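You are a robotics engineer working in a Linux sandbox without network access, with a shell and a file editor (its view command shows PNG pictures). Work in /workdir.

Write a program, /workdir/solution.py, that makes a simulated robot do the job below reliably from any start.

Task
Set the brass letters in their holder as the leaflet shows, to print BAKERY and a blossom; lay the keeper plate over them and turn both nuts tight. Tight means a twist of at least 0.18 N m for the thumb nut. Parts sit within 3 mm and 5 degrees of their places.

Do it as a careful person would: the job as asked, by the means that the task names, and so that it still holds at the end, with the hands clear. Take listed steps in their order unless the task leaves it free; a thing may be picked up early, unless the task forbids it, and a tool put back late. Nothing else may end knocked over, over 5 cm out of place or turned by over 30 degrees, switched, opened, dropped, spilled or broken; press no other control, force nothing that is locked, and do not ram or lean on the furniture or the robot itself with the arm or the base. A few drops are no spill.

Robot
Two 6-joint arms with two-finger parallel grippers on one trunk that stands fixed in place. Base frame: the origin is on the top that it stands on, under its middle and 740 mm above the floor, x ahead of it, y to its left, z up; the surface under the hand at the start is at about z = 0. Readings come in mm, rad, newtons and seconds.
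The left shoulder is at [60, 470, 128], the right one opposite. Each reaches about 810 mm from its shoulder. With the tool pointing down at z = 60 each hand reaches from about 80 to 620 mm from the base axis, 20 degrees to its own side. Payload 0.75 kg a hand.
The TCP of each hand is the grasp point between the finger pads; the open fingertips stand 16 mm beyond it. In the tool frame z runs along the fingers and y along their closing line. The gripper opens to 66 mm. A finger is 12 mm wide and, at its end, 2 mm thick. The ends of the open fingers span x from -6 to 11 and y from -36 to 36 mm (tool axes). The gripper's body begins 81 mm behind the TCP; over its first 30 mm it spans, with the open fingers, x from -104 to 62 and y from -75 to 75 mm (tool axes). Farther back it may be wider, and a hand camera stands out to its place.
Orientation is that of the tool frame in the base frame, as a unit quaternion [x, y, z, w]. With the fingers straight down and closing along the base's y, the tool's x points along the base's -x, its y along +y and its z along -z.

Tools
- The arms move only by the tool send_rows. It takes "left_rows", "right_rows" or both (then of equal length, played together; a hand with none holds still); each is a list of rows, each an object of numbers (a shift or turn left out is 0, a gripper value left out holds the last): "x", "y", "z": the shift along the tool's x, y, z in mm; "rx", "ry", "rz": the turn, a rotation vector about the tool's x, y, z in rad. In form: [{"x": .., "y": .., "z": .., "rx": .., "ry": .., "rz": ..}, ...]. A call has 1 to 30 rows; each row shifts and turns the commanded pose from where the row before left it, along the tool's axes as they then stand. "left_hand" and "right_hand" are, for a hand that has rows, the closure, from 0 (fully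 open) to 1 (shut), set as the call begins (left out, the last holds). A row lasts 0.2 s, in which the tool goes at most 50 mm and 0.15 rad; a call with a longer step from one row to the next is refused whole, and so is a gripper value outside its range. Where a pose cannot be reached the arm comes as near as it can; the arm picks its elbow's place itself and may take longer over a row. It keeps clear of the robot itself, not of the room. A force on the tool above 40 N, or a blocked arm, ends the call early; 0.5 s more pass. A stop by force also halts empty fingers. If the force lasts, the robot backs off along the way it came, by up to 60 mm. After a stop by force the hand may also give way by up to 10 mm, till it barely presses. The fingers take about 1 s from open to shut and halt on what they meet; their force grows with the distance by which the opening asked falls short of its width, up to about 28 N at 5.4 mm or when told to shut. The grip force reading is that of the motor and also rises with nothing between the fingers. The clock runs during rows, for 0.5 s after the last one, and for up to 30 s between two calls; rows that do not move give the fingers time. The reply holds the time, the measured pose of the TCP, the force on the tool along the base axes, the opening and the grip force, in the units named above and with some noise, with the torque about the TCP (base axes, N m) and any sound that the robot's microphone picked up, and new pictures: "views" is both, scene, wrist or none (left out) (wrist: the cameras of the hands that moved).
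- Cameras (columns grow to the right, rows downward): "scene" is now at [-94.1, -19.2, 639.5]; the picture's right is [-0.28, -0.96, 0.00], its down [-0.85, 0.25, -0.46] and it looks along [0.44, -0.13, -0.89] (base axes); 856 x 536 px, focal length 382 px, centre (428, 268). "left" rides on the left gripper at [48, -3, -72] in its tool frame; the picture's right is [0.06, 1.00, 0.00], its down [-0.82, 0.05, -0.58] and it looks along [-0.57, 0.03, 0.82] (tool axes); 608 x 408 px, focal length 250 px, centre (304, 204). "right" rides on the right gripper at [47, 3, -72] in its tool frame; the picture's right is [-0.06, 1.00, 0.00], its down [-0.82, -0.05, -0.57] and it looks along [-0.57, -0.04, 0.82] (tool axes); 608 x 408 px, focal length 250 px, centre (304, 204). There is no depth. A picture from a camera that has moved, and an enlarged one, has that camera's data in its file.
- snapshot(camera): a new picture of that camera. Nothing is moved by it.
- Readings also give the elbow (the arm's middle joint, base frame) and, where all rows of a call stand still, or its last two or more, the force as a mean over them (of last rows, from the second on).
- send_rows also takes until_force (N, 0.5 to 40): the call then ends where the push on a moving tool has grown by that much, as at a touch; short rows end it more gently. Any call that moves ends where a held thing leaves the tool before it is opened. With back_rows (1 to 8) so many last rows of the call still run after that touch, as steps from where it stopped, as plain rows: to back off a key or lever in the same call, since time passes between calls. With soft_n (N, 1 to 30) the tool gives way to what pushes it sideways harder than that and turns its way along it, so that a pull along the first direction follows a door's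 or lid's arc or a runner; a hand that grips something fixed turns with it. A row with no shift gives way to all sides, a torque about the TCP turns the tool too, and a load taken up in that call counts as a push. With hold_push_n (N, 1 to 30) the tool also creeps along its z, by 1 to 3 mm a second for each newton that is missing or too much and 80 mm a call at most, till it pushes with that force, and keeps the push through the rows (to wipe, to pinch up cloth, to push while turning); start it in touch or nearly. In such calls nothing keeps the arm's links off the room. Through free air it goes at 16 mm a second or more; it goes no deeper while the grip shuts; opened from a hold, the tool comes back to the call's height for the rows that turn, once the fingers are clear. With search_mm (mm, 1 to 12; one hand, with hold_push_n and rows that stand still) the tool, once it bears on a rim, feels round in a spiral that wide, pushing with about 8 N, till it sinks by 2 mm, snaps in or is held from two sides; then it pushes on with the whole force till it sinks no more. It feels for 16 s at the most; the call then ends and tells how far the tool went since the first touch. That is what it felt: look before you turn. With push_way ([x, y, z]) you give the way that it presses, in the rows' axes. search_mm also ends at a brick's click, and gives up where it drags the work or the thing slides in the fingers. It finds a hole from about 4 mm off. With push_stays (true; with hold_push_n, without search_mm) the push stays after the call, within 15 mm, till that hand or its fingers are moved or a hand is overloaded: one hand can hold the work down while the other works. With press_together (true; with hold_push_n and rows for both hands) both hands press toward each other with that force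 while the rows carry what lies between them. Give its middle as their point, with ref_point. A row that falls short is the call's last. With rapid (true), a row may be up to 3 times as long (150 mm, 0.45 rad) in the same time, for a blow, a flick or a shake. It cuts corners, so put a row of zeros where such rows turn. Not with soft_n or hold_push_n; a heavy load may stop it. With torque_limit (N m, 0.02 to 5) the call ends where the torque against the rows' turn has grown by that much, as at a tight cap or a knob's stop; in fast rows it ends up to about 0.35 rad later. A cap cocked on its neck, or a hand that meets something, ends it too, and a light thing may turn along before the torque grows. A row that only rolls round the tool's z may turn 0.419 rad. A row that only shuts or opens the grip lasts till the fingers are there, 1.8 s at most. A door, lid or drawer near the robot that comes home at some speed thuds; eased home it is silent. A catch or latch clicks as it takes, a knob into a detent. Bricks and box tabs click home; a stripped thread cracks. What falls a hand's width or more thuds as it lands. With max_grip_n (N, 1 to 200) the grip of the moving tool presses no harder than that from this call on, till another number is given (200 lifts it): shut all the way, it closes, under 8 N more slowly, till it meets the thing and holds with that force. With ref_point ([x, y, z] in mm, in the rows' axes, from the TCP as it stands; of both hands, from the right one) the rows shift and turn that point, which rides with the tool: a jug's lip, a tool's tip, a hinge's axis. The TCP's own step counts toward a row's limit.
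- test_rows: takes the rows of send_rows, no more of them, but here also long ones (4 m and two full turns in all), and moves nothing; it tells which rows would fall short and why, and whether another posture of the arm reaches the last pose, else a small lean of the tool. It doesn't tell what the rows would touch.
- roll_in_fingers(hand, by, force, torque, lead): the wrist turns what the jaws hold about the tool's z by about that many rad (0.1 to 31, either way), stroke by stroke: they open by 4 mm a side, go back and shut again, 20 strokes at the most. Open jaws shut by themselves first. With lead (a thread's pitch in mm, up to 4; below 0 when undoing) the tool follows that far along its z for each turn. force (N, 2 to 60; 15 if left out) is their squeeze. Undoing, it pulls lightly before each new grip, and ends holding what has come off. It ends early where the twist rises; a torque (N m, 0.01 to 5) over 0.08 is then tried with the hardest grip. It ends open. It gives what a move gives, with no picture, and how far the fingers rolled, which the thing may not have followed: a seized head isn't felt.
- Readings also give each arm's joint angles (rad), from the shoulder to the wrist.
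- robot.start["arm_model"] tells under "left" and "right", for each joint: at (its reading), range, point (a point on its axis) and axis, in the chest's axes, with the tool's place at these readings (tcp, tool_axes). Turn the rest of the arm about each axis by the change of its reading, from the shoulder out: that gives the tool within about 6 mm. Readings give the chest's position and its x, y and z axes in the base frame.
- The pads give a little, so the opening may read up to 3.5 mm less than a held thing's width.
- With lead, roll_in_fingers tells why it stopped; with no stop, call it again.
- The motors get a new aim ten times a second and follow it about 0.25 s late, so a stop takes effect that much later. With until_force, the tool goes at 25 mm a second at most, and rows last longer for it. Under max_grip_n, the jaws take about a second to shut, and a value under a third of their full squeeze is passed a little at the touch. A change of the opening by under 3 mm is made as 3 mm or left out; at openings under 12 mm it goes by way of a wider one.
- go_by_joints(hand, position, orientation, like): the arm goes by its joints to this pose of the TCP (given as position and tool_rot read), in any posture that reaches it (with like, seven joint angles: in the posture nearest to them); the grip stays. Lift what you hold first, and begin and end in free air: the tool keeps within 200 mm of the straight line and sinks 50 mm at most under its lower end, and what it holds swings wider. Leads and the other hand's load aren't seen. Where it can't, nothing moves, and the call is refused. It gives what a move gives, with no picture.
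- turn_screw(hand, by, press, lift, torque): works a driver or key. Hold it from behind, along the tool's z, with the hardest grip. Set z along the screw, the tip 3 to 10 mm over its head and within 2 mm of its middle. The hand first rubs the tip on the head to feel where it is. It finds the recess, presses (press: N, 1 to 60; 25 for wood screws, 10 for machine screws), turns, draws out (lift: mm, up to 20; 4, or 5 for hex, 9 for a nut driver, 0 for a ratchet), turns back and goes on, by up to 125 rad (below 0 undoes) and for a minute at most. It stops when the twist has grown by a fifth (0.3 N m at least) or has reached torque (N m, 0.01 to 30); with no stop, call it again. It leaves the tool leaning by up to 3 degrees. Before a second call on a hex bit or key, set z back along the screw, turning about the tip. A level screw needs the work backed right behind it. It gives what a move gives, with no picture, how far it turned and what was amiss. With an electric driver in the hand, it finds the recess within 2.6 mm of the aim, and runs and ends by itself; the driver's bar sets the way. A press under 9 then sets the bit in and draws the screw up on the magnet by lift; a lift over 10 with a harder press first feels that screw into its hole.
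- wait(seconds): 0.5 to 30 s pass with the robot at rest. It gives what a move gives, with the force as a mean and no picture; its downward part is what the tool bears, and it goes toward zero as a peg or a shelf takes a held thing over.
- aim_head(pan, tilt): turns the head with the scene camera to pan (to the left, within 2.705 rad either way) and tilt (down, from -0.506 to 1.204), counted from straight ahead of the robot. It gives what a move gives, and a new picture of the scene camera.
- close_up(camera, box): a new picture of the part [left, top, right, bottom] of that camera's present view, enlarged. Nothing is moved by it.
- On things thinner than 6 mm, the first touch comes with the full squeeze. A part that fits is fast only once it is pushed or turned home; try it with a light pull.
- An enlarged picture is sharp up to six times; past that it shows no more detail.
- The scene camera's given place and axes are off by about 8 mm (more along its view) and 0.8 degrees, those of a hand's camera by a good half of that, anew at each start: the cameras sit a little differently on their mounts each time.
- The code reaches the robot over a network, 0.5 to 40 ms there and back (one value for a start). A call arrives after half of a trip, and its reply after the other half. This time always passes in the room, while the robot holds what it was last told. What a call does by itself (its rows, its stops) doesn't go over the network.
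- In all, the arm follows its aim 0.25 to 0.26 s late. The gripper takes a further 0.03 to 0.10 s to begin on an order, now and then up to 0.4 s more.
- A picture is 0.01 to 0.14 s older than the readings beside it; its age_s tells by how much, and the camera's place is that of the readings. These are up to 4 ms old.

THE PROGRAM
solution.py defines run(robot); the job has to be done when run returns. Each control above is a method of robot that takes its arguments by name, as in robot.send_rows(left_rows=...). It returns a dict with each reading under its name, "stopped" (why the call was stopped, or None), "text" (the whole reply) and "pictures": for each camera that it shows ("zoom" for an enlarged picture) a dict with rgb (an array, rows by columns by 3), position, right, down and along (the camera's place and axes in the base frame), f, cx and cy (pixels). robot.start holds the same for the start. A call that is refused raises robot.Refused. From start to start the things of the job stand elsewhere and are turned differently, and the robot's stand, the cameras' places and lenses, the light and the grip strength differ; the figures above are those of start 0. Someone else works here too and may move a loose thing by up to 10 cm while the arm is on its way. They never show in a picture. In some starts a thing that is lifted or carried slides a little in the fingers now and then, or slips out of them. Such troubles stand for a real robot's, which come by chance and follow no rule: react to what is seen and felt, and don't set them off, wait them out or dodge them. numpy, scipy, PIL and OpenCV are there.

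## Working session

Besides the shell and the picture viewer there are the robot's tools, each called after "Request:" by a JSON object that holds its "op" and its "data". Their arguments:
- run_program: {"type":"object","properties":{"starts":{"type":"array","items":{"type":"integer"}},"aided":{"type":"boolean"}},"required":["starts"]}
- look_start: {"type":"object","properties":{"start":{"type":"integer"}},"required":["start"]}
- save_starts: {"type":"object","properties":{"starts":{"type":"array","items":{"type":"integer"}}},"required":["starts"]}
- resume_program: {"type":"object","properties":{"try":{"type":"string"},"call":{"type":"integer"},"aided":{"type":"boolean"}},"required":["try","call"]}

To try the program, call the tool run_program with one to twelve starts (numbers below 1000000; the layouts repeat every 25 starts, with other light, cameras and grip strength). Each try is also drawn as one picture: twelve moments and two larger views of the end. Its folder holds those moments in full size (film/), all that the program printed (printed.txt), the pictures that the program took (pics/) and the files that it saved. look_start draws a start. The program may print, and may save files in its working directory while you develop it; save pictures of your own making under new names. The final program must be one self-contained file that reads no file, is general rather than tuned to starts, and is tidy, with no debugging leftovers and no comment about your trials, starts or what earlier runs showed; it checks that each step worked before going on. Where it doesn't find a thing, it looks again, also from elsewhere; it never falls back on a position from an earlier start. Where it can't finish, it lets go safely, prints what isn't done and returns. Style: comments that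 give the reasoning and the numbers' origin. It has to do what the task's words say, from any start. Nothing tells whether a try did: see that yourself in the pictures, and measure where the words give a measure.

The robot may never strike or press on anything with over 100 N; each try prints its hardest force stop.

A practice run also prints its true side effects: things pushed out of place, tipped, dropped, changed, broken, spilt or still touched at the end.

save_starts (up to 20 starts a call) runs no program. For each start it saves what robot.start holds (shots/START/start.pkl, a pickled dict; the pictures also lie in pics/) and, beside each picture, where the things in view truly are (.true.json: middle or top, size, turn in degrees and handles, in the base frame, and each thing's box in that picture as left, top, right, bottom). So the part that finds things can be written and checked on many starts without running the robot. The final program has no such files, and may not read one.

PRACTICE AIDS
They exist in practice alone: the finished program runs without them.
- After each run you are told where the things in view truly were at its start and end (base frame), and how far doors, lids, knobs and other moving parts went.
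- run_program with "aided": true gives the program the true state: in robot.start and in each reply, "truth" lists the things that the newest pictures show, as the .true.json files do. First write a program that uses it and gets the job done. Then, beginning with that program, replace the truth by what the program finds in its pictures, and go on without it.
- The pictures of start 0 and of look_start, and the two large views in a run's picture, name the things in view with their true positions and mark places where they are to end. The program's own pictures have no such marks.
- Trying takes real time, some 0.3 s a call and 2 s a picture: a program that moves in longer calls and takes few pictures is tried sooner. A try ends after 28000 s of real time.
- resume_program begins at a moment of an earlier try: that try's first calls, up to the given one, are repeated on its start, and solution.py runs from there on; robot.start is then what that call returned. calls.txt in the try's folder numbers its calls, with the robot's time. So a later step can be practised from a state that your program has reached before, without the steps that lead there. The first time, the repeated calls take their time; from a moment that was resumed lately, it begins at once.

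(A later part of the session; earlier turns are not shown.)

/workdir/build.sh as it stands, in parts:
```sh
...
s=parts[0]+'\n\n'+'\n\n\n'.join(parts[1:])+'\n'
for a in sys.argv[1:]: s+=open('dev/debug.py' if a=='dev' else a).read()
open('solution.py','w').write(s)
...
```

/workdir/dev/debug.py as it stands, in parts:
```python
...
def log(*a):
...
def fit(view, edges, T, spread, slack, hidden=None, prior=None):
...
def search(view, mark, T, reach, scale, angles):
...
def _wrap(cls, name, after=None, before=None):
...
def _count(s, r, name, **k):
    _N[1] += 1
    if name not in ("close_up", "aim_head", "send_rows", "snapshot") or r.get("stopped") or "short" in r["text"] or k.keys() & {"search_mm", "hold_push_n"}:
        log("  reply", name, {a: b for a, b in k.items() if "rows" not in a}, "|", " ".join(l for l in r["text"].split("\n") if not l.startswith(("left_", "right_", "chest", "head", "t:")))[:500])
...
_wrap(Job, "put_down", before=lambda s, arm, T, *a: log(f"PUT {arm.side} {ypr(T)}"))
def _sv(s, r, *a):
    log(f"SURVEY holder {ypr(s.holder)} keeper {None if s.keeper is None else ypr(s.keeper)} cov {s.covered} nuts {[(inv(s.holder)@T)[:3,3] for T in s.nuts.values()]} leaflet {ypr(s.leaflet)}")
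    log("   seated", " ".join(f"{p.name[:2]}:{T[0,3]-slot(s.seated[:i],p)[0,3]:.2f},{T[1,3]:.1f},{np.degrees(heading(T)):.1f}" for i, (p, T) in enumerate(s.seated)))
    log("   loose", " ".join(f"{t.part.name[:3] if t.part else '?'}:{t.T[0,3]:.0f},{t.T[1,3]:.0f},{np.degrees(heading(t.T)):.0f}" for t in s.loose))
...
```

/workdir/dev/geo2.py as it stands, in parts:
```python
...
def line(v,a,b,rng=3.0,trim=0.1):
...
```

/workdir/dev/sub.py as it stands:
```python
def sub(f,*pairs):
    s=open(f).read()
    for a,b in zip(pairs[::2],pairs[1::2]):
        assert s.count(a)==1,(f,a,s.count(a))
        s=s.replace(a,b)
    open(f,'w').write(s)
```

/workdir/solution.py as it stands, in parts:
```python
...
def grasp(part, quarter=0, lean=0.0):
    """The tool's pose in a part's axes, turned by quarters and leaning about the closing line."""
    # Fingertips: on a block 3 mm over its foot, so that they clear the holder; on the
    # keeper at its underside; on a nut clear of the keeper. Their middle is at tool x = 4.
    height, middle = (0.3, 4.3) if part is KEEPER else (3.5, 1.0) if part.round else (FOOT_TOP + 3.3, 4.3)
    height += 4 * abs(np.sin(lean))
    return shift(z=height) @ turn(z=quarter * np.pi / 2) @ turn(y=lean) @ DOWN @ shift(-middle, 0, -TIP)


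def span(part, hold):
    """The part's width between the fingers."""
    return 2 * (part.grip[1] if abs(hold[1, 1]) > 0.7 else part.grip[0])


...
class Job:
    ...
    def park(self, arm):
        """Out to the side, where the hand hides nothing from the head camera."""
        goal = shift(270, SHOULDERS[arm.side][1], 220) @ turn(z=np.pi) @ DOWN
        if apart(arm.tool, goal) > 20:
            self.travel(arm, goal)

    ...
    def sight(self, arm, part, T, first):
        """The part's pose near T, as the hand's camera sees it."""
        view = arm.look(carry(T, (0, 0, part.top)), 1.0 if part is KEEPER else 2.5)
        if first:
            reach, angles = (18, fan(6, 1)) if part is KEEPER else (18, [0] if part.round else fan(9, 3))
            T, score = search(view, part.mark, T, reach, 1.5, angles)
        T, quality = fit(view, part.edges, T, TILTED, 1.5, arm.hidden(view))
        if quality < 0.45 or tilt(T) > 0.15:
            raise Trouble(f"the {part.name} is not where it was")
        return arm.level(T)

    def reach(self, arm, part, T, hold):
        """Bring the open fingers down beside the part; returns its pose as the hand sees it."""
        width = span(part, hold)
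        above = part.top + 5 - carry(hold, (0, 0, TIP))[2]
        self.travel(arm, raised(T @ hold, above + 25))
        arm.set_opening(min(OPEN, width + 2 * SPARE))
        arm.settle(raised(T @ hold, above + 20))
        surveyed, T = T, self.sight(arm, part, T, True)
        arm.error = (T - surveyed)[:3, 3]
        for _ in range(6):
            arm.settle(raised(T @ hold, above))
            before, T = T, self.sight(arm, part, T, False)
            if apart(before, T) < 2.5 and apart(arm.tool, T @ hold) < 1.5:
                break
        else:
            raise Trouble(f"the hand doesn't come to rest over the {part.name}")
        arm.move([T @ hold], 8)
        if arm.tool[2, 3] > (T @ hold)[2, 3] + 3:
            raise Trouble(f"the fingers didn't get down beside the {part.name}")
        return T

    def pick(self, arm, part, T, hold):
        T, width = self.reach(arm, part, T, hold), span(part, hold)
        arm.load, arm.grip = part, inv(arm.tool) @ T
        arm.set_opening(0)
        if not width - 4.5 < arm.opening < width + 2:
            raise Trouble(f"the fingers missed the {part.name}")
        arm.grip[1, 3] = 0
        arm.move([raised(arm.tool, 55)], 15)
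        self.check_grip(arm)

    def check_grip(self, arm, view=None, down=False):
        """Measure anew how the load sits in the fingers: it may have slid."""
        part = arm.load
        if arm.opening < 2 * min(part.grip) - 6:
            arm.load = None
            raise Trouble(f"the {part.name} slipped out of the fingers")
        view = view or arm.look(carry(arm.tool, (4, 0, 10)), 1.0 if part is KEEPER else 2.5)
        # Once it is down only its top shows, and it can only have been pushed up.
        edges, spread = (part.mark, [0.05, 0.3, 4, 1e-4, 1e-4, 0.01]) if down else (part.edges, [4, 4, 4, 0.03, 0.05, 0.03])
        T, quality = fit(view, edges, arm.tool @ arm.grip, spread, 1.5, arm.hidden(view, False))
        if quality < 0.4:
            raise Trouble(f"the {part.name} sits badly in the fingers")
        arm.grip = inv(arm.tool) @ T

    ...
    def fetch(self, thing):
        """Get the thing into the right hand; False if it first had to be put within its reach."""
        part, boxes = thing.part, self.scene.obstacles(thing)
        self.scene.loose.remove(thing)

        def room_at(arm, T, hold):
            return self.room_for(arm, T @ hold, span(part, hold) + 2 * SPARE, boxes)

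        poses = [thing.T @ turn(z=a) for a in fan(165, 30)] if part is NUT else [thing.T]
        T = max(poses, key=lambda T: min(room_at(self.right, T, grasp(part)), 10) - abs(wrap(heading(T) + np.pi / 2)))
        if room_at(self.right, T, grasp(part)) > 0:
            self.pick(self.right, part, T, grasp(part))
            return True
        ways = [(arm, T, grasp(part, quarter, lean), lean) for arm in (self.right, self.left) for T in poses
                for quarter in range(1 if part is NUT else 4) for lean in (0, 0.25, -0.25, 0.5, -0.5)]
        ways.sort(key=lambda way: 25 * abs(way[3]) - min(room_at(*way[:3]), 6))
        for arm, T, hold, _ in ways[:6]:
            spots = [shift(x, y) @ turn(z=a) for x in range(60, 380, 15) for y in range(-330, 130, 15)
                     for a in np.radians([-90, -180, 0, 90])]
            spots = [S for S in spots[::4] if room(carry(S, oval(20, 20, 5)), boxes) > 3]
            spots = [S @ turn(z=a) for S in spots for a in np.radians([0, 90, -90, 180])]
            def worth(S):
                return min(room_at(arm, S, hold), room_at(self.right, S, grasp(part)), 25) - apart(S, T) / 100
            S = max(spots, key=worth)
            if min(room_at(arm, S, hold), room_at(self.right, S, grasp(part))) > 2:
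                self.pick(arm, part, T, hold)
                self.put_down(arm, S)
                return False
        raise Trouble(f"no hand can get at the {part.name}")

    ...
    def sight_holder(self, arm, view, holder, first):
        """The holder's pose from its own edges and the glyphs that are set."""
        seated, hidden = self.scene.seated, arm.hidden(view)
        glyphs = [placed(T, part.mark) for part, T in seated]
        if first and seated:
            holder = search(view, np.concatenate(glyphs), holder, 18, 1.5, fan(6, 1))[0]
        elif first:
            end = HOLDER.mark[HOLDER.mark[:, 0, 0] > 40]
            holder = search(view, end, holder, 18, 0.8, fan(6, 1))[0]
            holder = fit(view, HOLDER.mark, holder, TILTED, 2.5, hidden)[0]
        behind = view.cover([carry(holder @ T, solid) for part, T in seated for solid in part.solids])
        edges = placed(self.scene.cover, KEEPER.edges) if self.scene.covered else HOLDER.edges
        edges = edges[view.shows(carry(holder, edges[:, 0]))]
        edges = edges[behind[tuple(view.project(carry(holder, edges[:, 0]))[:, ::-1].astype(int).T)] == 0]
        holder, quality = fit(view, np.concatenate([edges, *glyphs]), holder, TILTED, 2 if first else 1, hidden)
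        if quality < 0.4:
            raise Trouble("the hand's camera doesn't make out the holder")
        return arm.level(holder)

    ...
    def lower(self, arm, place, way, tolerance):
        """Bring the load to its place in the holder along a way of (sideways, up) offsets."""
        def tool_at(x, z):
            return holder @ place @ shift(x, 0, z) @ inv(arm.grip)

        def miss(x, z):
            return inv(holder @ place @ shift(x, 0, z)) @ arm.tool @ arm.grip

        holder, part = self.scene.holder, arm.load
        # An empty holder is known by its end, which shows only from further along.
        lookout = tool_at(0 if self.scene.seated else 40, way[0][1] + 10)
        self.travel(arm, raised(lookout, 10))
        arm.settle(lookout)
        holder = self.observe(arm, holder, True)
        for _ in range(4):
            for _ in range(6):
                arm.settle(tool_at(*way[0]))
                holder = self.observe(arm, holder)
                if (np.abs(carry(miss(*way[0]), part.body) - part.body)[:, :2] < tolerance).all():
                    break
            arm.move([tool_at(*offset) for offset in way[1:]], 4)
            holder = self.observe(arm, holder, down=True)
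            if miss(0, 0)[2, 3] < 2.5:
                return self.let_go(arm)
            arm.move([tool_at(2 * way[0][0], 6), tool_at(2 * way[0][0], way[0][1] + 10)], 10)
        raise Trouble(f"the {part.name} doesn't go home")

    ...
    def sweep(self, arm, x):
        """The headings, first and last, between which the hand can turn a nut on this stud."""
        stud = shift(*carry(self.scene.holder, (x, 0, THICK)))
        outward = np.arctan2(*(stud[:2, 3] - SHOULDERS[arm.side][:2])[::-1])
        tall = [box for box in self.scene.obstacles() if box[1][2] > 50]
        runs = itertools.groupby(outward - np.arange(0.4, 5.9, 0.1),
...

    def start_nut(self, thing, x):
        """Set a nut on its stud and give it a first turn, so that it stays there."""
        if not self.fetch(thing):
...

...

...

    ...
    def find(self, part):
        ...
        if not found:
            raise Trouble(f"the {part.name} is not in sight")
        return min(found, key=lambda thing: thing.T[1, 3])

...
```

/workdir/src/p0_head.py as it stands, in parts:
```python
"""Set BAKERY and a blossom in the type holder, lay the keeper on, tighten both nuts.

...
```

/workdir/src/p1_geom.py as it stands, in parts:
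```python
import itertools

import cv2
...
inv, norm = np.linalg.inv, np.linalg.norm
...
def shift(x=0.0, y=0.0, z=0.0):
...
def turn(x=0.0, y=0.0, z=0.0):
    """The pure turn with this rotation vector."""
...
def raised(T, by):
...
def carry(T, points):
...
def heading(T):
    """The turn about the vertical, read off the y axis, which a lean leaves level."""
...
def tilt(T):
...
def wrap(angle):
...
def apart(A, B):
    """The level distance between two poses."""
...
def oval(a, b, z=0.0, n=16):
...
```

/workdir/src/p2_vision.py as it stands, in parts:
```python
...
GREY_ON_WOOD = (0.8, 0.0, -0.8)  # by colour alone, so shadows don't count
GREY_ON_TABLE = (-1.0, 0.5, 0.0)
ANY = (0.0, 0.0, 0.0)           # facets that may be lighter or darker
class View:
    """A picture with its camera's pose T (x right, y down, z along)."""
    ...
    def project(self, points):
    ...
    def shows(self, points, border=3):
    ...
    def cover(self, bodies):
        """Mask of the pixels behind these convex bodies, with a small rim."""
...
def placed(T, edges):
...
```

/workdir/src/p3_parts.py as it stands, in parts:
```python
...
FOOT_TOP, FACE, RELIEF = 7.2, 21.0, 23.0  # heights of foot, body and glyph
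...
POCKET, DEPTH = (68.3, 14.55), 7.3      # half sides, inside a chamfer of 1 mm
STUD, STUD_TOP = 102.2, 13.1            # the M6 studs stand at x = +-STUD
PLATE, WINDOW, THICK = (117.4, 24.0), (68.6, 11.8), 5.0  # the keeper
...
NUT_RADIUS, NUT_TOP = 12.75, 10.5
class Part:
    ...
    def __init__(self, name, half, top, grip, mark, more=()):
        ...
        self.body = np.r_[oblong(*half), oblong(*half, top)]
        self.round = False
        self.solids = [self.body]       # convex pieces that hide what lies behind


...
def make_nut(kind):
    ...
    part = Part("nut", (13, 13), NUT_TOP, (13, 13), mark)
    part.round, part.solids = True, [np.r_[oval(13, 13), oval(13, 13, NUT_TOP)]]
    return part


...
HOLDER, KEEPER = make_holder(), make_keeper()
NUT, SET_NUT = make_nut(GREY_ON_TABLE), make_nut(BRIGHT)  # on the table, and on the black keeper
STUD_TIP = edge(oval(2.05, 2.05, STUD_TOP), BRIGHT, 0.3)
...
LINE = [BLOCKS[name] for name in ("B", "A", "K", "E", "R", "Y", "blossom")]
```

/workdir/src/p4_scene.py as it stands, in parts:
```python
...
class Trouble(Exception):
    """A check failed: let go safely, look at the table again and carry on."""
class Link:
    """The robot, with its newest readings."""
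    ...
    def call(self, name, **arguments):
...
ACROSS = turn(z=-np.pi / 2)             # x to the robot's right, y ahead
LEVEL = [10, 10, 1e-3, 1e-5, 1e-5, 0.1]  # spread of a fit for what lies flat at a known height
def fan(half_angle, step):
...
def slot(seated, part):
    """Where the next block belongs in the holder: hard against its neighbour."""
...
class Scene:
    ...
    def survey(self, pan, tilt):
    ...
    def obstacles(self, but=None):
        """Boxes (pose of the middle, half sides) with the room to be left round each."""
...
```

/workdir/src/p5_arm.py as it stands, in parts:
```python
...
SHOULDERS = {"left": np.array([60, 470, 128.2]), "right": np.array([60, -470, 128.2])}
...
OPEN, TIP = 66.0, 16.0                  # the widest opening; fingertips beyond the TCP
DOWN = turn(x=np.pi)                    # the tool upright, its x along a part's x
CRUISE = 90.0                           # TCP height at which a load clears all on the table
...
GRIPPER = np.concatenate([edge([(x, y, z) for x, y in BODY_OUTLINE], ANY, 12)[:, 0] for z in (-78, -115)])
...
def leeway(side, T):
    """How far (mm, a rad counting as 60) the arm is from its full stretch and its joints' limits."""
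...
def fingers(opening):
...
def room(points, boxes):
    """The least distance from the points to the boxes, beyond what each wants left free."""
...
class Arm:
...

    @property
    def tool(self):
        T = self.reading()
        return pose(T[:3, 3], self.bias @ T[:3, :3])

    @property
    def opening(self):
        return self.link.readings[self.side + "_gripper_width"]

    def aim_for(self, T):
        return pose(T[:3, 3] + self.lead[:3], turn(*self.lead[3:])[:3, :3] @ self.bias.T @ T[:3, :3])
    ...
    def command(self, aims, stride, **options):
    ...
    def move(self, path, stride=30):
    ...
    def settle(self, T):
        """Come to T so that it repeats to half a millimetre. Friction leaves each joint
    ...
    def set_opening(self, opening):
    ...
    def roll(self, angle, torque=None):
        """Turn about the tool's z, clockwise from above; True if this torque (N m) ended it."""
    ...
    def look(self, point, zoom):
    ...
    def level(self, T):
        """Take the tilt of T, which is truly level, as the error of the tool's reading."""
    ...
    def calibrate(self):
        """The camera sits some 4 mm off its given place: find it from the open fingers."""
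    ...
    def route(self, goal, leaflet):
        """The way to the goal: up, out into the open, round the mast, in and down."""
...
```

View /workdir/pics/a.png

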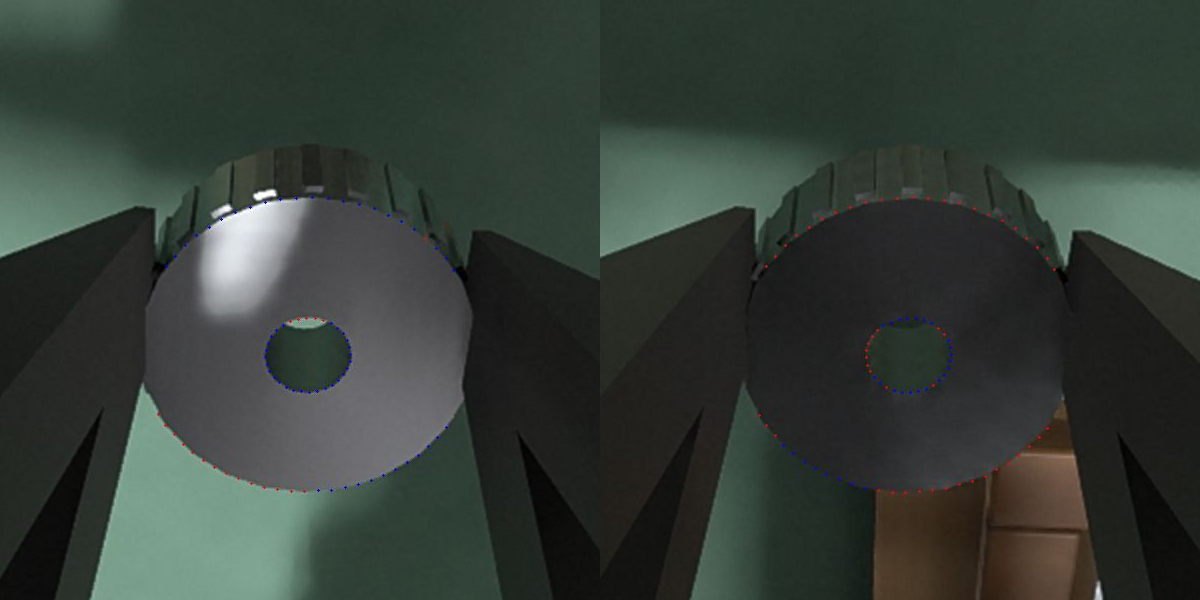

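```bash
cd /workdir && cat > src/p6_job.py <<'EOF'
# ---------------------------------------------------------------------------
# The job
# ---------------------------------------------------------------------------

SPARE = 7.0                             # gap at each finger as it comes down or lets go
TILTED = [8, 8, 8, 0.05, 0.05, 0.05]    # spread of a fit in a hand's picture
HEAD_POSES = [(-0.05, 1.2), (0.6, 1.2), (-0.7, 1.2), (0.0, 0.9)]  # the first shows the whole table
TIGHT = 0.18                            # N m, as the task asks
PITCH = 1.0                             # of the M6 thread


def grasp(part, quarter=0, lean=0.0):
    """The tool's pose in a part's axes, turned by quarters and leaning about the closing line."""
    # Fingertips: on a block 3 mm over its foot, so that they clear the holder; on the keeper
    # at its underside; on a nut clear of the keeper. The pads' middle is at tool x = 4, but
    # a nut has to lie near the axis that the wrist rolls about.
    height, middle = (0.3, 4.3) if part is KEEPER else (3.5, 1.5) if part.round else (FOOT_TOP + 3.3, 4.3)
    height += 4 * abs(np.sin(lean))
    return shift(z=height) @ turn(z=quarter * np.pi / 2) @ turn(y=lean) @ DOWN @ shift(-middle, 0, -TIP)


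def span(part, hold):
    """The part's width between the fingers."""
    return 2 * (part.grip[1] if abs(hold[1, 1]) > 0.7 else part.grip[0])


def room_for(arm, T, opening, boxes):
    """The room (mm) that arm and hand have to spare at the tool pose T; below 0 there is none."""
    reach = min(leeway(arm.side, T), leeway(arm.side, raised(T, CRUISE - T[2, 3])))
    if reach < 0:
        return reach - 100
    tips = [f[:4] + (f[4:8] - f[:4]) * s for f in fingers(opening) for s in (0, 0.3, 0.6, 1)]
    return min(reach, room(carry(T, np.concatenate([GRIPPER, *tips])), boxes))


def room_to_take(arm, part, T, hold, boxes):
    return room_for(arm, T @ hold, span(part, hold) + 2 * SPARE, boxes)


class Job:
    def __init__(self, robot):
        self.link = Link(robot)
        self.left, self.right = Arm(self.link, "left"), Arm(self.link, "right")
        self.scene = Scene(self.link)
        self.tight = set()

    # ----- getting about

    def travel(self, arm, goal):
        leaflet = shift(400) @ ACROSS if self.scene.leaflet is None else self.scene.leaflet
        arm.move(arm.route(goal, leaflet))
        arm.leads = []

    def park(self, arm):
        """Out to the side, where the hand hides nothing from the head camera."""
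        goal = shift(270, SHOULDERS[arm.side][1], 220) @ turn(z=np.pi) @ DOWN
        if apart(arm.tool, goal) > 20:
            self.travel(arm, goal)

    # ----- taking and putting down

    def sight(self, arm, part, T, first):
        """The part's pose near T, as the hand's camera sees it."""
        view = arm.look(carry(T, (0, 0, part.top)), 1.0 if part is KEEPER else 2.5)
        if first:
            T = search(view, part.mark, T, 18, 1.5, [0] if part.round else fan(9, 1.5))[0]
        T, quality = fit(view, part.edges, T, part.spread, 1.5, arm.hidden(view))
        if quality < 0.5 or tilt(T) > 0.15:
            raise Trouble(f"the {part.name} is not where it was")
        return arm.level(T)

    def reach(self, arm, part, T, hold):
        """Bring the open fingers down beside the part; returns its pose as the hand sees it."""
        above = part.top + 5 - carry(hold, (0, 0, TIP))[2]
        self.travel(arm, raised(T @ hold, above + 25))
        arm.set_opening(span(part, hold) + 2 * SPARE)
        arm.settle(raised(T @ hold, above + 20))
        surveyed, T = T, self.sight(arm, part, T, True)
        arm.error = (T - surveyed)[:3, 3]
        # Two pictures have to agree, or someone is just moving it.
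        for _ in range(6):
            arm.settle(raised(T @ hold, above))
            before, T = T, self.sight(arm, part, T, False)
            if apart(before, T) < 2.5 and apart(arm.tool, T @ hold) < 1.5:
                break
        else:
            raise Trouble(f"the hand doesn't come to rest over the {part.name}")
        arm.move([T @ hold], 8)
        if arm.tool[2, 3] > (T @ hold)[2, 3] + 3:
            raise Trouble(f"the fingers didn't get down beside the {part.name}")
        return T

    def pick(self, arm, part, T, hold):
        T, width = self.reach(arm, part, T, hold), span(part, hold)
        arm.set_opening(0)
        # The pads give, so the opening reads up to 3.5 mm less than the width.
        if not width - 4.5 < arm.opening < width + 2:
            raise Trouble(f"the fingers missed the {part.name}")
        arm.load, arm.grip = part, inv(arm.tool) @ T
        arm.grip[1, 3] = 0
        arm.move([raised(arm.tool, 55)], 15)
        self.check_grip(arm)

    def check_grip(self, arm, view=None, down=False):
        """Measure anew how the load sits in the fingers: it may have slid."""
        part = arm.load
        if arm.opening < 2 * min(part.grip) - 6:
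            arm.load = None
            raise Trouble(f"the {part.name} slipped out of the fingers")
        view = view or arm.look(carry(arm.tool, (4, 0, 10)), 1.0 if part is KEEPER else 2.5)
        # Once it is down only its top shows, and it can only have been pushed up.
        edges, spread = (part.mark, [0.05, 0.3, 4, 1e-4, 1e-4, 0.01]) if down else (part.edges, part.spread)
        T, quality = fit(view, edges, arm.tool @ arm.grip, spread, 1.5, arm.hidden(view, False))
        if quality < 0.45:
            raise Trouble(f"the {part.name} sits badly in the fingers")
        arm.grip = inv(arm.tool) @ T

    def let_go(self, arm):
        arm.set_opening(arm.opening + 2 * SPARE)
        arm.load = None
        arm.move([raised(arm.tool, 45)], 15)

    def put_down(self, arm, T):
        goal = shift(*arm.error) @ T @ inv(arm.grip)
        self.travel(arm, raised(goal, 40))
        arm.settle(raised(goal, 14))
        # The table's height is known only to some millimetres: go down till the hand stays behind.
        for depth in range(-8, 15, 3):
            arm.move([raised(goal, -depth)], 8)
            if arm.tool[2, 3] > goal[2, 3] - depth + 3:
                break
        self.let_go(arm)

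    def free_spot(self, arm, part, hold, boxes):
        """A clear place where this hand can put the part and the right hand can take it well."""
        def spare(S):
            mine = room_to_take(arm, part, S, hold, boxes)
            return mine if mine < 0 else min(mine, room_to_take(self.right, part, S, grasp(part), boxes))

        spots = [shift(x, y) for x in range(60, 380, 15) for y in range(-375, 120, 15)]
        spots = [S @ turn(z=k * np.pi / 2) for S in spots for k in range(-1, 3)
                 if leeway(arm.side, S @ turn(z=np.pi) @ hold) > -60 and room(carry(S, oval(20, 20, 5)), boxes) > 3]
        best = max(spots, key=lambda S: min(spare(S), 25) - apart(S, shift(200, -100)) / 100, default=None)
        return best if best is not None and spare(best) > 2 else None

    def fetch(self, thing):
        """Get the thing into the right hand; False if it first had to be put within its reach."""
        part, boxes = thing.part, self.scene.obstacles(thing)
        self.scene.loose.remove(thing)
        poses = [thing.T @ turn(z=a) for a in fan(165, 30)] if part.round else [thing.T]
        T = max(poses, key=lambda T: min(room_to_take(self.right, part, T, grasp(part), boxes), 10)
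                - abs(wrap(heading(T) + np.pi / 2)))
        if room_to_take(self.right, part, T, grasp(part), boxes) > 0:
            self.pick(self.right, part, T, grasp(part))
            return True
        ways = [(arm, T, grasp(part, quarter, lean), lean) for arm in (self.right, self.left) for T in poses
                for quarter in range(1 if part.round else 4) for lean in (0, 0.25, -0.25, 0.5, -0.5)]
        ways.sort(key=lambda way: 12 * abs(way[3]) - min(room_to_take(way[0], part, *way[1:3], boxes), 6))
        for arm, T, hold, _ in ways[:6]:
            spot = self.free_spot(arm, part, hold, boxes)
            if spot is not None:
                self.pick(arm, part, T, hold)
                self.put_down(arm, spot)
                return False
        raise Trouble(f"no hand can get at the {part.name}")

    # ----- blocks and keeper

    def sight_holder(self, arm, view, holder, first):
        """The holder's pose from its own edges and the glyphs that are set."""
        seated, hidden = self.scene.seated, arm.hidden(view)
        glyphs = [placed(T, part.mark) for part, T in seated]
        if first and seated:
            holder = search(view, np.concatenate(glyphs), holder, 18, 1.5, fan(6, 1))[0]
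        elif first:
            holder = search(view, HOLDER.mark[HOLDER.mark[:, 0, 0] > 40], holder, 18, 0.8, fan(6, 1))[0]
            holder = fit(view, HOLDER.mark, holder, TILTED, 2.5, hidden)[0]
        edges = placed(self.scene.cover, KEEPER.edges) if self.scene.covered else HOLDER.edges
        edges = edges[view.shows(carry(holder, edges[:, 0]))]
        behind = view.cover([carry(holder @ T, solid) for part, T in seated for solid in part.solids])
        edges = edges[behind[tuple(view.project(carry(holder, edges[:, 0]))[:, ::-1].astype(int).T)] == 0]
        holder, quality = fit(view, np.concatenate([edges, *glyphs]), holder, TILTED, 2 if first else 1, hidden)
        if quality < 0.4:
            raise Trouble("the hand's camera doesn't make out the holder")
        return arm.level(holder)

    def observe(self, arm, holder, first=False, down=False):
        """Load and holder from one picture, so that the arm's errors drop out."""
        zoom = 1.0 if first or arm.load is KEEPER else 2.0
        view = arm.look(carry(arm.tool, (14, 0, 20)), zoom)
        self.check_grip(arm, view if zoom > 1 or arm.load is KEEPER else None, down)
        return self.sight_holder(arm, view, holder, first)

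    def lower(self, arm, place, way, tolerance):
        """Bring the load to its place in the holder by a way of (along, up) offsets."""
        def tool_at(x, z):
            return holder @ place @ shift(x, 0, z) @ inv(arm.grip)

        def miss(x, z):
            return inv(holder @ place @ shift(x, 0, z)) @ arm.tool @ arm.grip

        holder, part = self.scene.holder, arm.load
        # An empty holder is known by its end, which shows only from further along.
        lookout = tool_at(0 if self.scene.seated else 40, way[0][1] + 10)
        self.travel(arm, raised(lookout, 10))
        arm.settle(lookout)
        holder = self.observe(arm, holder, True)
        for _ in range(4):
            for _ in range(8):
                arm.settle(tool_at(*way[0]))
                holder = self.observe(arm, holder)
                if (np.abs(carry(miss(*way[0]), part.body) - part.body)[:, :2] < tolerance).all():
                    break
            arm.move([tool_at(*offset) for offset in way[1:]], 4)
            holder = self.observe(arm, holder, down=True)
            if miss(0, 0)[2, 3] < 2.5:
                return self.let_go(arm)
            # Up and away from the neighbour, so as not to drag it along.
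            arm.move([tool_at(2 * way[0][0], 6), tool_at(2 * way[0][0], way[0][1] + 10)], 10)
        raise Trouble(f"the {part.name} doesn't go home")

    def set_block(self, thing):
        if self.fetch(thing):
            # The whole row has 1 mm of play. So each block comes down beside its neighbour and
            # closes up as it sinks; the last has to lean on it before it meets the rim.
            gap = 0 if thing.part is LINE[-1] else 1
            way = [(-2.5, RELIEF + 4), (-2.5, RELIEF - 3), (-gap, DEPTH + 1), (1, 0), (1, -2)]
            self.lower(self.right, slot(self.scene.seated, thing.part), way, (1.5, 0.8))

    def lay_keeper(self):
        if self.scene.keeper is None:
            raise Trouble("the keeper is not in sight")
        self.pick(self.right, KEEPER, self.scene.keeper, grasp(KEEPER))
        self.lower(self.right, np.eye(4), [(0, RELIEF - DEPTH + 4), (0, 0), (0, -1)], (0.9, 0.9))

    # ----- the nuts

    def sweep(self, arm, x):
        """The headings, first and last, between which the hand can turn a nut on this stud."""
        stud = shift(*carry(self.scene.holder, (x, 0, THICK)))
        outward = np.arctan2(*(stud[:2, 3] - SHOULDERS[arm.side][:2])[::-1])
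        tall = [box for box in self.scene.obstacles() if box[1][2] > 50]
        runs = itertools.groupby(outward - np.arange(0.4, 5.9, 0.1),
                                 lambda a: room_for(arm, stud @ turn(z=a) @ grasp(NUT), OPEN, tall) > 0)
        headings = max((list(run) for free, run in runs if free), key=len)
        return headings[0], headings[-1]

    def start_nut(self, thing, x):
        """Set a nut on its stud and give it a first turn, so that it stays there."""
        if not self.fetch(thing):
            return
        arm, holder = self.right, self.scene.holder
        first, last = self.sweep(arm, x)
        facing = np.clip(-np.pi / 2, last + 1.5, first)

        def tool_at(z, back=0):
            return shift(*carry(holder, (x, 0, STUD_TOP + z))) @ turn(z=facing) @ shift(-back) @ inv(arm.grip)

        # From straight above, the nut would hide the stud.
        self.travel(arm, tool_at(30, 22))
        arm.settle(tool_at(18, 22))
        holder = self.observe(arm, holder, True)
        arm.settle(tool_at(10, 22))
        holder = self.observe(arm, holder)
        view = arm.look(carry(holder, (x, 0, STUD_TOP)), 4)
        T, score = search(view, STUD_TIP, holder @ shift(x), 3.5, 5, [0])
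        if score > 0.5:
            holder = fit(view, STUD_TIP, T, LEVEL, 0.3)[0] @ shift(-x)
        for _ in range(8):
            arm.settle(tool_at(5))
            if apart(arm.tool, tool_at(0)) < 0.7:
                break
        arm.move([tool_at(-4)], 3)
        arm.roll(facing - last, 0.3)
        self.let_go(arm)

    def twist(self, arm):
        """Turn the nut on in small steps; returns the highest torque that it took."""
        # The reading holds the wrist's friction, so first take that with open fingers.
        arm.roll(0.1)
        idle, best = arm.torque(), 0.0
        arm.set_opening(0)
        for _ in range(12):
            arm.roll(0.015)
            best = max(best, arm.torque() - idle)
            if best > 1.6 * TIGHT:
                break
        return best

    def tighten(self, x):
        arm, hold = self.right, grasp(SET_NUT)
        first, last = self.sweep(arm, x)
        T = self.reach(arm, SET_NUT, shift(*self.scene.nuts[x][:3, 3]) @ turn(z=first), hold)
        start, seated = arm.wrist, False
        for _ in range(int(10 * 2 * np.pi / (first - last)) + 3):  # 8 mm of thread, and some to spare
            if seated and self.twist(arm) > 1.25 * TIGHT:
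                self.tight.add(x)
                return self.let_go(arm)
            arm.set_opening(0)
            if not 2 * NUT_RADIUS - 4 < arm.opening < 2 * NUT_RADIUS + 3:
                raise Trouble("the fingers missed the nut")
            seated = arm.roll(first - last - (arm.wrist - start), TIGHT)
            sunk = PITCH * (arm.wrist - start) / (2 * np.pi)
            arm.set_opening(2 * NUT_RADIUS + 2 * SPARE)
            arm.roll(start - arm.wrist)
            arm.command([raised(arm.aim, -sunk)], 5)
            # Fingertips that sank onto the keeper would rub there and feign a tight nut.
            T = self.sight(arm, SET_NUT, raised(T, -sunk), False)
            if apart(arm.tool, T @ hold) > 2.5 or abs((arm.tool - T @ hold)[2, 3]) > 1.5:
                arm.move([raised(arm.tool, 30)], 15)
                T = self.reach(arm, SET_NUT, T, hold)
        raise Trouble("the nut doesn't get tight")

    # ----- the whole

    def undone(self):
        scene = self.scene
        steps = [f"set the {part.name}" for part in LINE[len(scene.seated):]]
        steps += [] if scene.covered else ["lay the keeper on"]
        for x, side in ((STUD, "right"), (-STUD, "left")):
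            steps += [] if x in self.tight and x in scene.nuts else [f"tighten the {side} nut"]
        return steps

    def find(self, part):
        found = [thing for thing in self.scene.loose if thing.part is part]
        if not found:
            raise Trouble(f"the {part.name} is not in sight")
        return min(found, key=lambda thing: thing.T[1, 3])

    def step(self):
        """Do the first thing that the survey shows to be undone."""
        scene = self.scene
        self.tight &= set(scene.nuts)
        x = -STUD if STUD in self.tight else STUD
        if len(scene.seated) < len(LINE):
            self.set_block(self.find(LINE[len(scene.seated)]))
        elif not scene.covered:
            self.lay_keeper()
        elif x in scene.nuts:
            self.tighten(x)
        else:
            self.start_nut(self.find(NUT), x)

    def withdraw(self, arm):
        """Put down what the hand still holds, and park it."""
        if arm.load is not None and arm.opening > 10:
            arm.move([raised(arm.tool, 35)], 15)
            spot = self.scene.rest if arm.load is KEEPER else self.free_spot(
                arm, arm.load, inv(arm.grip), self.scene.obstacles())
            self.put_down(arm, spot)
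        elif arm.tool[2, 3] < CRUISE:
            self.let_go(arm)
        arm.load = None
        self.park(arm)

    def run(self):
        for arm in (self.left, self.right):
            self.park(arm)
            arm.calibrate()
        tries = collections.Counter()
        while True:
            try:
                self.scene.survey(*HEAD_POSES[0])
                todo = self.undone()
                tries[len(todo)] += 1
                if not todo or tries[len(todo)] > 7:
                    break
                self.step()
            except Trouble as trouble:
                print(f"Trying again: {trouble}.")
            for arm in (self.left, self.right):
                self.withdraw(arm)
        print("Not done: " + ", ".join(todo) if todo else "Done.")


def run(robot):
    Job(robot).run()
EOF
python3 - <<'EOF'
exec(open('dev/sub.py').read())
sub('src/p1_geom.py',"import itertools\n","import collections\nimport itertools\n")
sub('src/p2_vision.py',"GREY_ON_TABLE = (-1.0, 0.5, 0.0)","GREY_ON_TABLE = (-0.8, 0.9, -0.3)")
sub('src/p3_parts.py',
"""        self.round = False
""","""        self.round = False
        self.spread = [6, 6, 6, 0.05, 0.05, 0.05]  # of a fit in a hand's picture
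""",
"""    part.round, part.solids = True, [np.r_[oval(13, 13), oval(13, 13, NUT_TOP)]]
""","""    part.edges[:, 2] = ANY              # its polished top may mirror the black hand
    part.round, part.solids = True, [np.r_[oval(13, 13), oval(13, 13, NUT_TOP)]]
    part.spread = [6, 6, 6, 0.02, 0.02, 1e-4]
""")
sub('src/p5_arm.py',
"""    def aim_for(self""",'''    @property
    def wrist(self):
        return self.link.readings[self.side + "_joint angles"][6]

    def torque(self):
        """Against a clockwise turn; a single reading scatters by 0.03 N m."""
        return np.mean([self.link.call("wait", seconds=0.5)[self.side + "_torque"][2] for _ in range(3)])

    def aim_for(self''')
sub('dev/debug.py','''"send_rows", "snapshot")''','''"send_rows", "snapshot", "wait")''',
'''r.get("stopped") or''','''r.get("stopped") or "sound" in r["text"] or "heard" in r["text"] or''',
"def _sv(",'''_wrap(Job, "twist", lambda s, r, arm: log(f"NUT twist {r:.2f}"))
_wrap(Arm, "torque", lambda s, r: log(f"  torque {r:.2f} q7 {s.wrist}"))
_wrap(Arm, "roll", lambda s, r, a, t=None: log(f"  roll {a:.2f} {r} {s.tool[:3,3]} M{np.array(s.link.readings[s.side+'_torque'])*100}") if abs(a) > 0.2 else None)
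_wrap(Job, "observe", lambda s, r, arm, h, first=False, down=False: log(f"DOWN {(inv(r)@arm.tool@arm.grip)[:3,3] - (0 if arm.load is KEEPER else slot(s.scene.seated, arm.load)[:3,3])}") if down else None)
def _sv(''')
EOF
./build.sh dev; python3 - <<'EOF'
import glob,pickle,time
for f in ('p1_geom','p2_vision','p3_parts','p4_scene'): exec(open(f'/workdir/src/{f}.py').read())
for f in sorted(glob.glob('/workdir/runs/010_*/pics.pkl')):
    p=pickle.load(open(f,'rb')); o=[]
    for i,t in enumerate(p['truth']):
        if i in p and t['size'][0]<100:
            s=search(View(p[i]),NUT.mark,shift(*t['centre'][:2]),25,2,[0])[1]; o.append(('N' if 'nut' in t['name'] else '')+f'{s:.2f}')
    print(*o)
EOF
```

```text
1206 lines
0.28 0.21 0.20 0.26 0.23 0.20 0.25 N0.78 N0.75 0.17
0.28 0.20 0.21 0.27 0.30 0.19 0.20 N0.71 N0.67 0.18
0.25 0.17 0.21 0.26 0.35 0.14 0.20 N0.86 N0.82 0.19
0.22 0.21 0.22 0.27 0.25 0.18 0.22 N0.67 N0.74 0.19
0.19 0.22 0.19 0.18 0.26 0.17 0.24 N0.71 N0.66 0.22
0.27 0.21 0.24 0.20 0.37 0.24 0.16 N0.80 N0.80 0.19
0.21 0.23 0.26 0.30 0.30 0.15 0.19 N0.63 N0.66 0.18
0.21 0.21 0.24 0.23 0.24 0.22 0.20 N0.72 N0.72 0.18
```

Request:
{"op": "run_program", "data": {"starts": [0,4,15]}}

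```text
start 0: the program ran to its end; ended at 658 s after 439 calls; force stops 0; side effects: none; picture: runs/017_start0/film.png
truly, at the start (base frame, mm): letter b block middle [324.0, 171.0, 12.0], turned 20.0 degrees; letter a block middle [-9.0, -131.0, 12.0], turned 118.0 degrees; letter k block middle [179.0, 214.0, 12.0], turned -90.0 degrees; letter e block middle [277.0, 20.0, 12.0], turned -103.0 degrees; letter r block middle [223.0, -477.0, 12.0], turned 126.0 degrees; letter y block middle [154.0, 119.0, 12.0], turned -99.0 degrees; blossom block middle [201.0, -341.0, 12.0], turned -2.0 degrees; keeper plate middle [255.0, -193.0, 17.0], turned -91.0 degrees; thumb nut middle [101.0, 333.0, 5.0], turned 2.0 degrees; thumb nut middle [288.0, -357.0, 5.0], turned 45.0 degrees; leaflet middle [478.0, -164.0, 133.0], turned -102.0 degrees; keeper rest middle [255.0, -193.0, 7.0], turned -91.0 degrees; type holder middle [160.0, -110.0, 20.0], turned -90.0 degrees; letter p block middle [70.0, 80.0, 12.0], turned -86.0 degrees; letter f block middle [80.0, -380.0, 12.0], turned -85.0 degrees; gold foil reel middle [560.0, -440.0, 50.0], turned 90.0 degrees
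truly, at the end (base frame, mm): letter b block middle [159.0, -171.0, 26.0], turned -90.0 degrees; letter a block middle [159.0, -152.0, 26.0], turned -89.0 degrees; letter k block middle [159.0, -131.0, 26.0], turned -90.0 degrees; letter e block middle [159.0, -112.0, 26.0], turned -90.0 degrees; letter r block middle [159.0, -93.0, 26.0], turned -90.0 degrees; letter y block middle [159.0, -73.0, 26.0], turned -90.0 degrees; blossom block middle [159.0, -52.0, 26.0], turned 90.0 degrees; keeper plate middle [206.0, -110.0, 13.0], turned -90.0 degrees; thumb nut middle [101.0, 333.0, 5.0], turned 2.0 degrees; thumb nut middle [288.0, -357.0, 5.0], turned 45.0 degrees; keeper rest middle [264.0, -194.0, 7.0], turned -99.0 degrees; type holder middle [159.0, -111.0, 20.0], turned -90.0 degrees; leaflet middle [478.0, -164.0, 133.0], turned -102.0 degrees; letter f block middle [80.0, -380.0, 12.0], turned -85.0 degrees; cake slice blank right side middle [218.0, 642.0, 1.0], turned to -0.0 degrees (shut 90.0, open 0.0); letter p block middle [70.0, 80.0, 12.0], turned -86.0 degrees
truly, parts that move: cake slice blank right side turns from 90 (shut) to 0 (open) degrees: -0 at the start, -0 to -0 on the way, -0 at the end; cake slice blank right ear turns from 107 (shut) to 0 (open) degrees: -0 at the start, -0 to -0 on the way, -0 at the end
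Trying again: the K is not where it was.
Trying again: the keeper sits badly in the fingers.
Trying again: the keeper sits badly in the fingers.
Traceback (most recent call last):
  File "solution.py", line 1202, in run
    try: j.run()
         ~~~~~^^
  File "solution.py", line 1128, in run
    self.withdraw(arm)
    ~~~~~~~~~~~~~^^^^^
  File "solution.py", line 1106, in withdraw
    self.put_down(arm, spot)
    ~~~~~~~~~~~~~^^^^^^^^^^^
  File "solution.py", line 1170, in g
    r = f(self, *a, **k)
  File "solution.py", line 881, in put_down
    self.travel(arm, raised(goal, 40))
    ~~~~~~~~~~~^^^^^^^^^^^^^^^^^^^^^^^
  File "solution.py", line 807, in travel
    arm.move(arm.route(goal, leaflet))
    ~~~~~~~~^^^^^^^^^^^^^^^^^^^^^^^^^^
  File "solution.py", line 1170, in g
    r = f(self, *a, **k)
  File "solution.py", line 665, in move
    self.command([self.aim_for(T) for T in path], stride)
    ~~~~~~~~~~~~^^^^^^^^^^^^^^^^^^^^^^^^^^^^^^^^^^^^^^^^^
  File "solution.py", line 661, in command
    raise Trouble(f"the {self.side} arm was stopped: {reply['stopped']}")
<run_path>.Trouble: the right arm was stopped: stopped in row 8 (right hand): the held thing left the tool; the commanded pose is now the measured one

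start 4: the program ran to its end; ended at 1243 s after 781 calls; force stops 0; side effects: none; picture: runs/017_start4/film.png
truly, at the start (base frame, mm): letter b block middle [64.0, 183.0, 12.0], turned 141.0 degrees; letter a block middle [285.0, -376.0, 12.0], turned -165.0 degrees; letter k block middle [6.0, 84.0, 12.0], turned 52.0 degrees; letter e block middle [-66.0, 266.0, 12.0], turned 14.0 degrees; letter r block middle [208.0, -307.0, 12.0], turned 176.0 degrees; letter y block middle [232.0, 182.0, 12.0], turned 156.0 degrees; blossom block middle [46.0, -255.0, 12.0], turned -167.0 degrees; keeper plate middle [225.0, -60.0, 17.0], turned -90.0 degrees; thumb nut middle [187.0, 93.0, 5.0], turned -57.0 degrees; thumb nut middle [285.0, -46.0, 5.0], turned -77.0 degrees; leaflet middle [440.0, -61.0, 133.0], turned -96.0 degrees; keeper rest middle [225.0, -60.0, 7.0], turned -90.0 degrees; gold foil reel middle [510.0, -390.0, 50.0], turned 90.0 degrees; silver foil reel middle [490.0, -470.0, 30.0], turned 90.0 degrees; type holder middle [110.0, -60.0, 20.0], turned -90.0 degrees; letter p block middle [20.0, 130.0, 12.0], turned -86.0 degrees
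truly, at the end (base frame, mm): letter b block middle [110.0, -121.0, 26.0], turned -90.0 degrees; letter a block middle [109.0, -102.0, 26.0], turned -90.0 degrees; letter k block middle [109.0, -81.0, 26.0], turned -90.0 degrees; letter e block middle [109.0, -62.0, 26.0], turned -90.0 degrees; letter r block middle [109.0, -43.0, 26.0], turned -90.0 degrees; letter y block middle [109.0, -23.0, 26.0], turned -90.0 degrees; blossom block middle [110.0, -3.0, 26.0], turned -90.0 degrees; keeper plate middle [110.0, -62.0, 24.0], turned -90.0 degrees; thumb nut middle [209.0, -178.0, 5.0], turned 55.0 degrees; thumb nut middle [109.0, -163.0, 32.0], turned -177.0 degrees; silver foil reel middle [490.0, -470.0, 30.0], turned 90.0 degrees; gold foil reel middle [510.0, -390.0, 50.0], turned 90.0 degrees; cake slice blank right side middle [167.0, 693.0, 1.0], turned to -0.0 degrees (shut 90.0, open 0.0); letter f block middle [30.0, -330.0, 12.0], turned -85.0 degrees; cake slice blank right ear middle [59.0, 660.0, 1.0], turned to -0.0 degrees (shut 107.0, open 0.0); brown slice lid middle [257.0, -759.0, 16.0], turned -170.0 degrees
truly, parts that move: cake slice blank right side turns from 90 (shut) to 0 (open) degrees: -0 at the start, -0 to -0 on the way, -0 at the end; cake slice blank right ear turns from 107 (shut) to 0 (open) degrees: -0 at the start, -0 to -0 on the way, -0 at the end
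Trying again: the keeper sits badly in the fingers.
Trying again: the hand's camera doesn't make out the holder.
Trying again: the hand's camera doesn't make out the holder.
Trying again: the hand's camera doesn't make out the holder.
Trying again: the hand's camera doesn't make out the holder.
Trying again: the hand's camera doesn't make out the holder.
Trying again: the hand's camera doesn't make out the holder.
Not done: tighten the left nut

start 15: the program ran to its end; ended at 1205 s after 784 calls; force stops 0; side effects: none; picture: runs/017_start15/film.png
truly, at the start (base frame, mm): letter b block middle [221.0, 98.0, 12.0], turned 98.0 degrees; letter a block middle [-62.0, -54.0, 12.0], turned -167.0 degrees; letter k block middle [45.0, 220.0, 12.0], turned -53.0 degrees; letter e block middle [183.0, -14.0, 12.0], turned -163.0 degrees; letter r block middle [209.0, -389.0, 12.0], turned -139.0 degrees; letter y block middle [210.0, 193.0, 12.0], turned 31.0 degrees; blossom block middle [162.0, -246.0, 12.0], turned -56.0 degrees; keeper plate middle [254.0, -46.0, 17.0], turned -89.0 degrees; thumb nut middle [322.0, 153.0, 5.0], turned -37.0 degrees; thumb nut middle [-31.0, -332.0, 5.0], turned -57.0 degrees; leaflet middle [437.0, -118.0, 133.0], turned -96.0 degrees; keeper rest middle [254.0, -46.0, 7.0], turned -89.0 degrees; gold foil reel middle [510.0, -390.0, 50.0], turned 90.0 degrees; silver foil reel middle [490.0, -470.0, 30.0], turned 90.0 degrees; type holder middle [110.0, -60.0, 20.0], turned -90.0 degrees; letter p block middle [20.0, 130.0, 12.0], turned -86.0 degrees
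truly, at the end (base frame, mm): letter b block middle [109.0, -119.0, 26.0], turned -90.0 degrees; letter a block middle [109.0, -100.0, 26.0], turned -90.0 degrees; letter k block middle [110.0, -80.0, 26.0], turned -90.0 degrees; letter e block middle [109.0, -60.0, 26.0], turned -90.0 degrees; letter r block middle [109.0, -42.0, 26.0], turned -90.0 degrees; letter y block middle [109.0, -22.0, 26.0], turned -90.0 degrees; blossom block middle [109.0, -2.0, 26.0], turned -90.0 degrees; keeper plate middle [110.0, -60.0, 24.0], turned -90.0 degrees; thumb nut middle [210.0, -164.0, 5.0], turned 129.0 degrees; thumb nut middle [109.0, -163.0, 32.0], turned -119.0 degrees; silver foil reel middle [490.0, -470.0, 30.0], turned 90.0 degrees; gold foil reel middle [510.0, -390.0, 50.0], turned 90.0 degrees; cake slice blank right side middle [168.0, 692.0, 1.0], turned to -0.0 degrees (shut 90.0, open 0.0); letter f block middle [30.0, -330.0, 12.0], turned -85.0 degrees; cake slice blank right ear middle [59.0, 660.0, 1.0], turned to -0.0 degrees (shut 107.0, open 0.0); brown slice lid middle [257.0, -759.0, 16.0], turned -170.0 degrees
truly, parts that move: cake slice blank right side turns from 90 (shut) to 0 (open) degrees: -0 at the start, -0 to -0 on the way, -0 at the end; cake slice blank right ear turns from 107 (shut) to 0 (open) degrees: -0 at the start, -0 to -0 on the way, -0 at the end
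Trying again: the A is not where it was.
Trying again: the hand's camera doesn't make out the holder.
Trying again: the hand's camera doesn't make out the holder.
Trying again: the hand's camera doesn't make out the holder.
Trying again: the hand's camera doesn't make out the holder.
Trying again: the hand's camera doesn't make out the holder.
Trying again: the hand's camera doesn't make out the holder.
Not done: tighten the left nut
```

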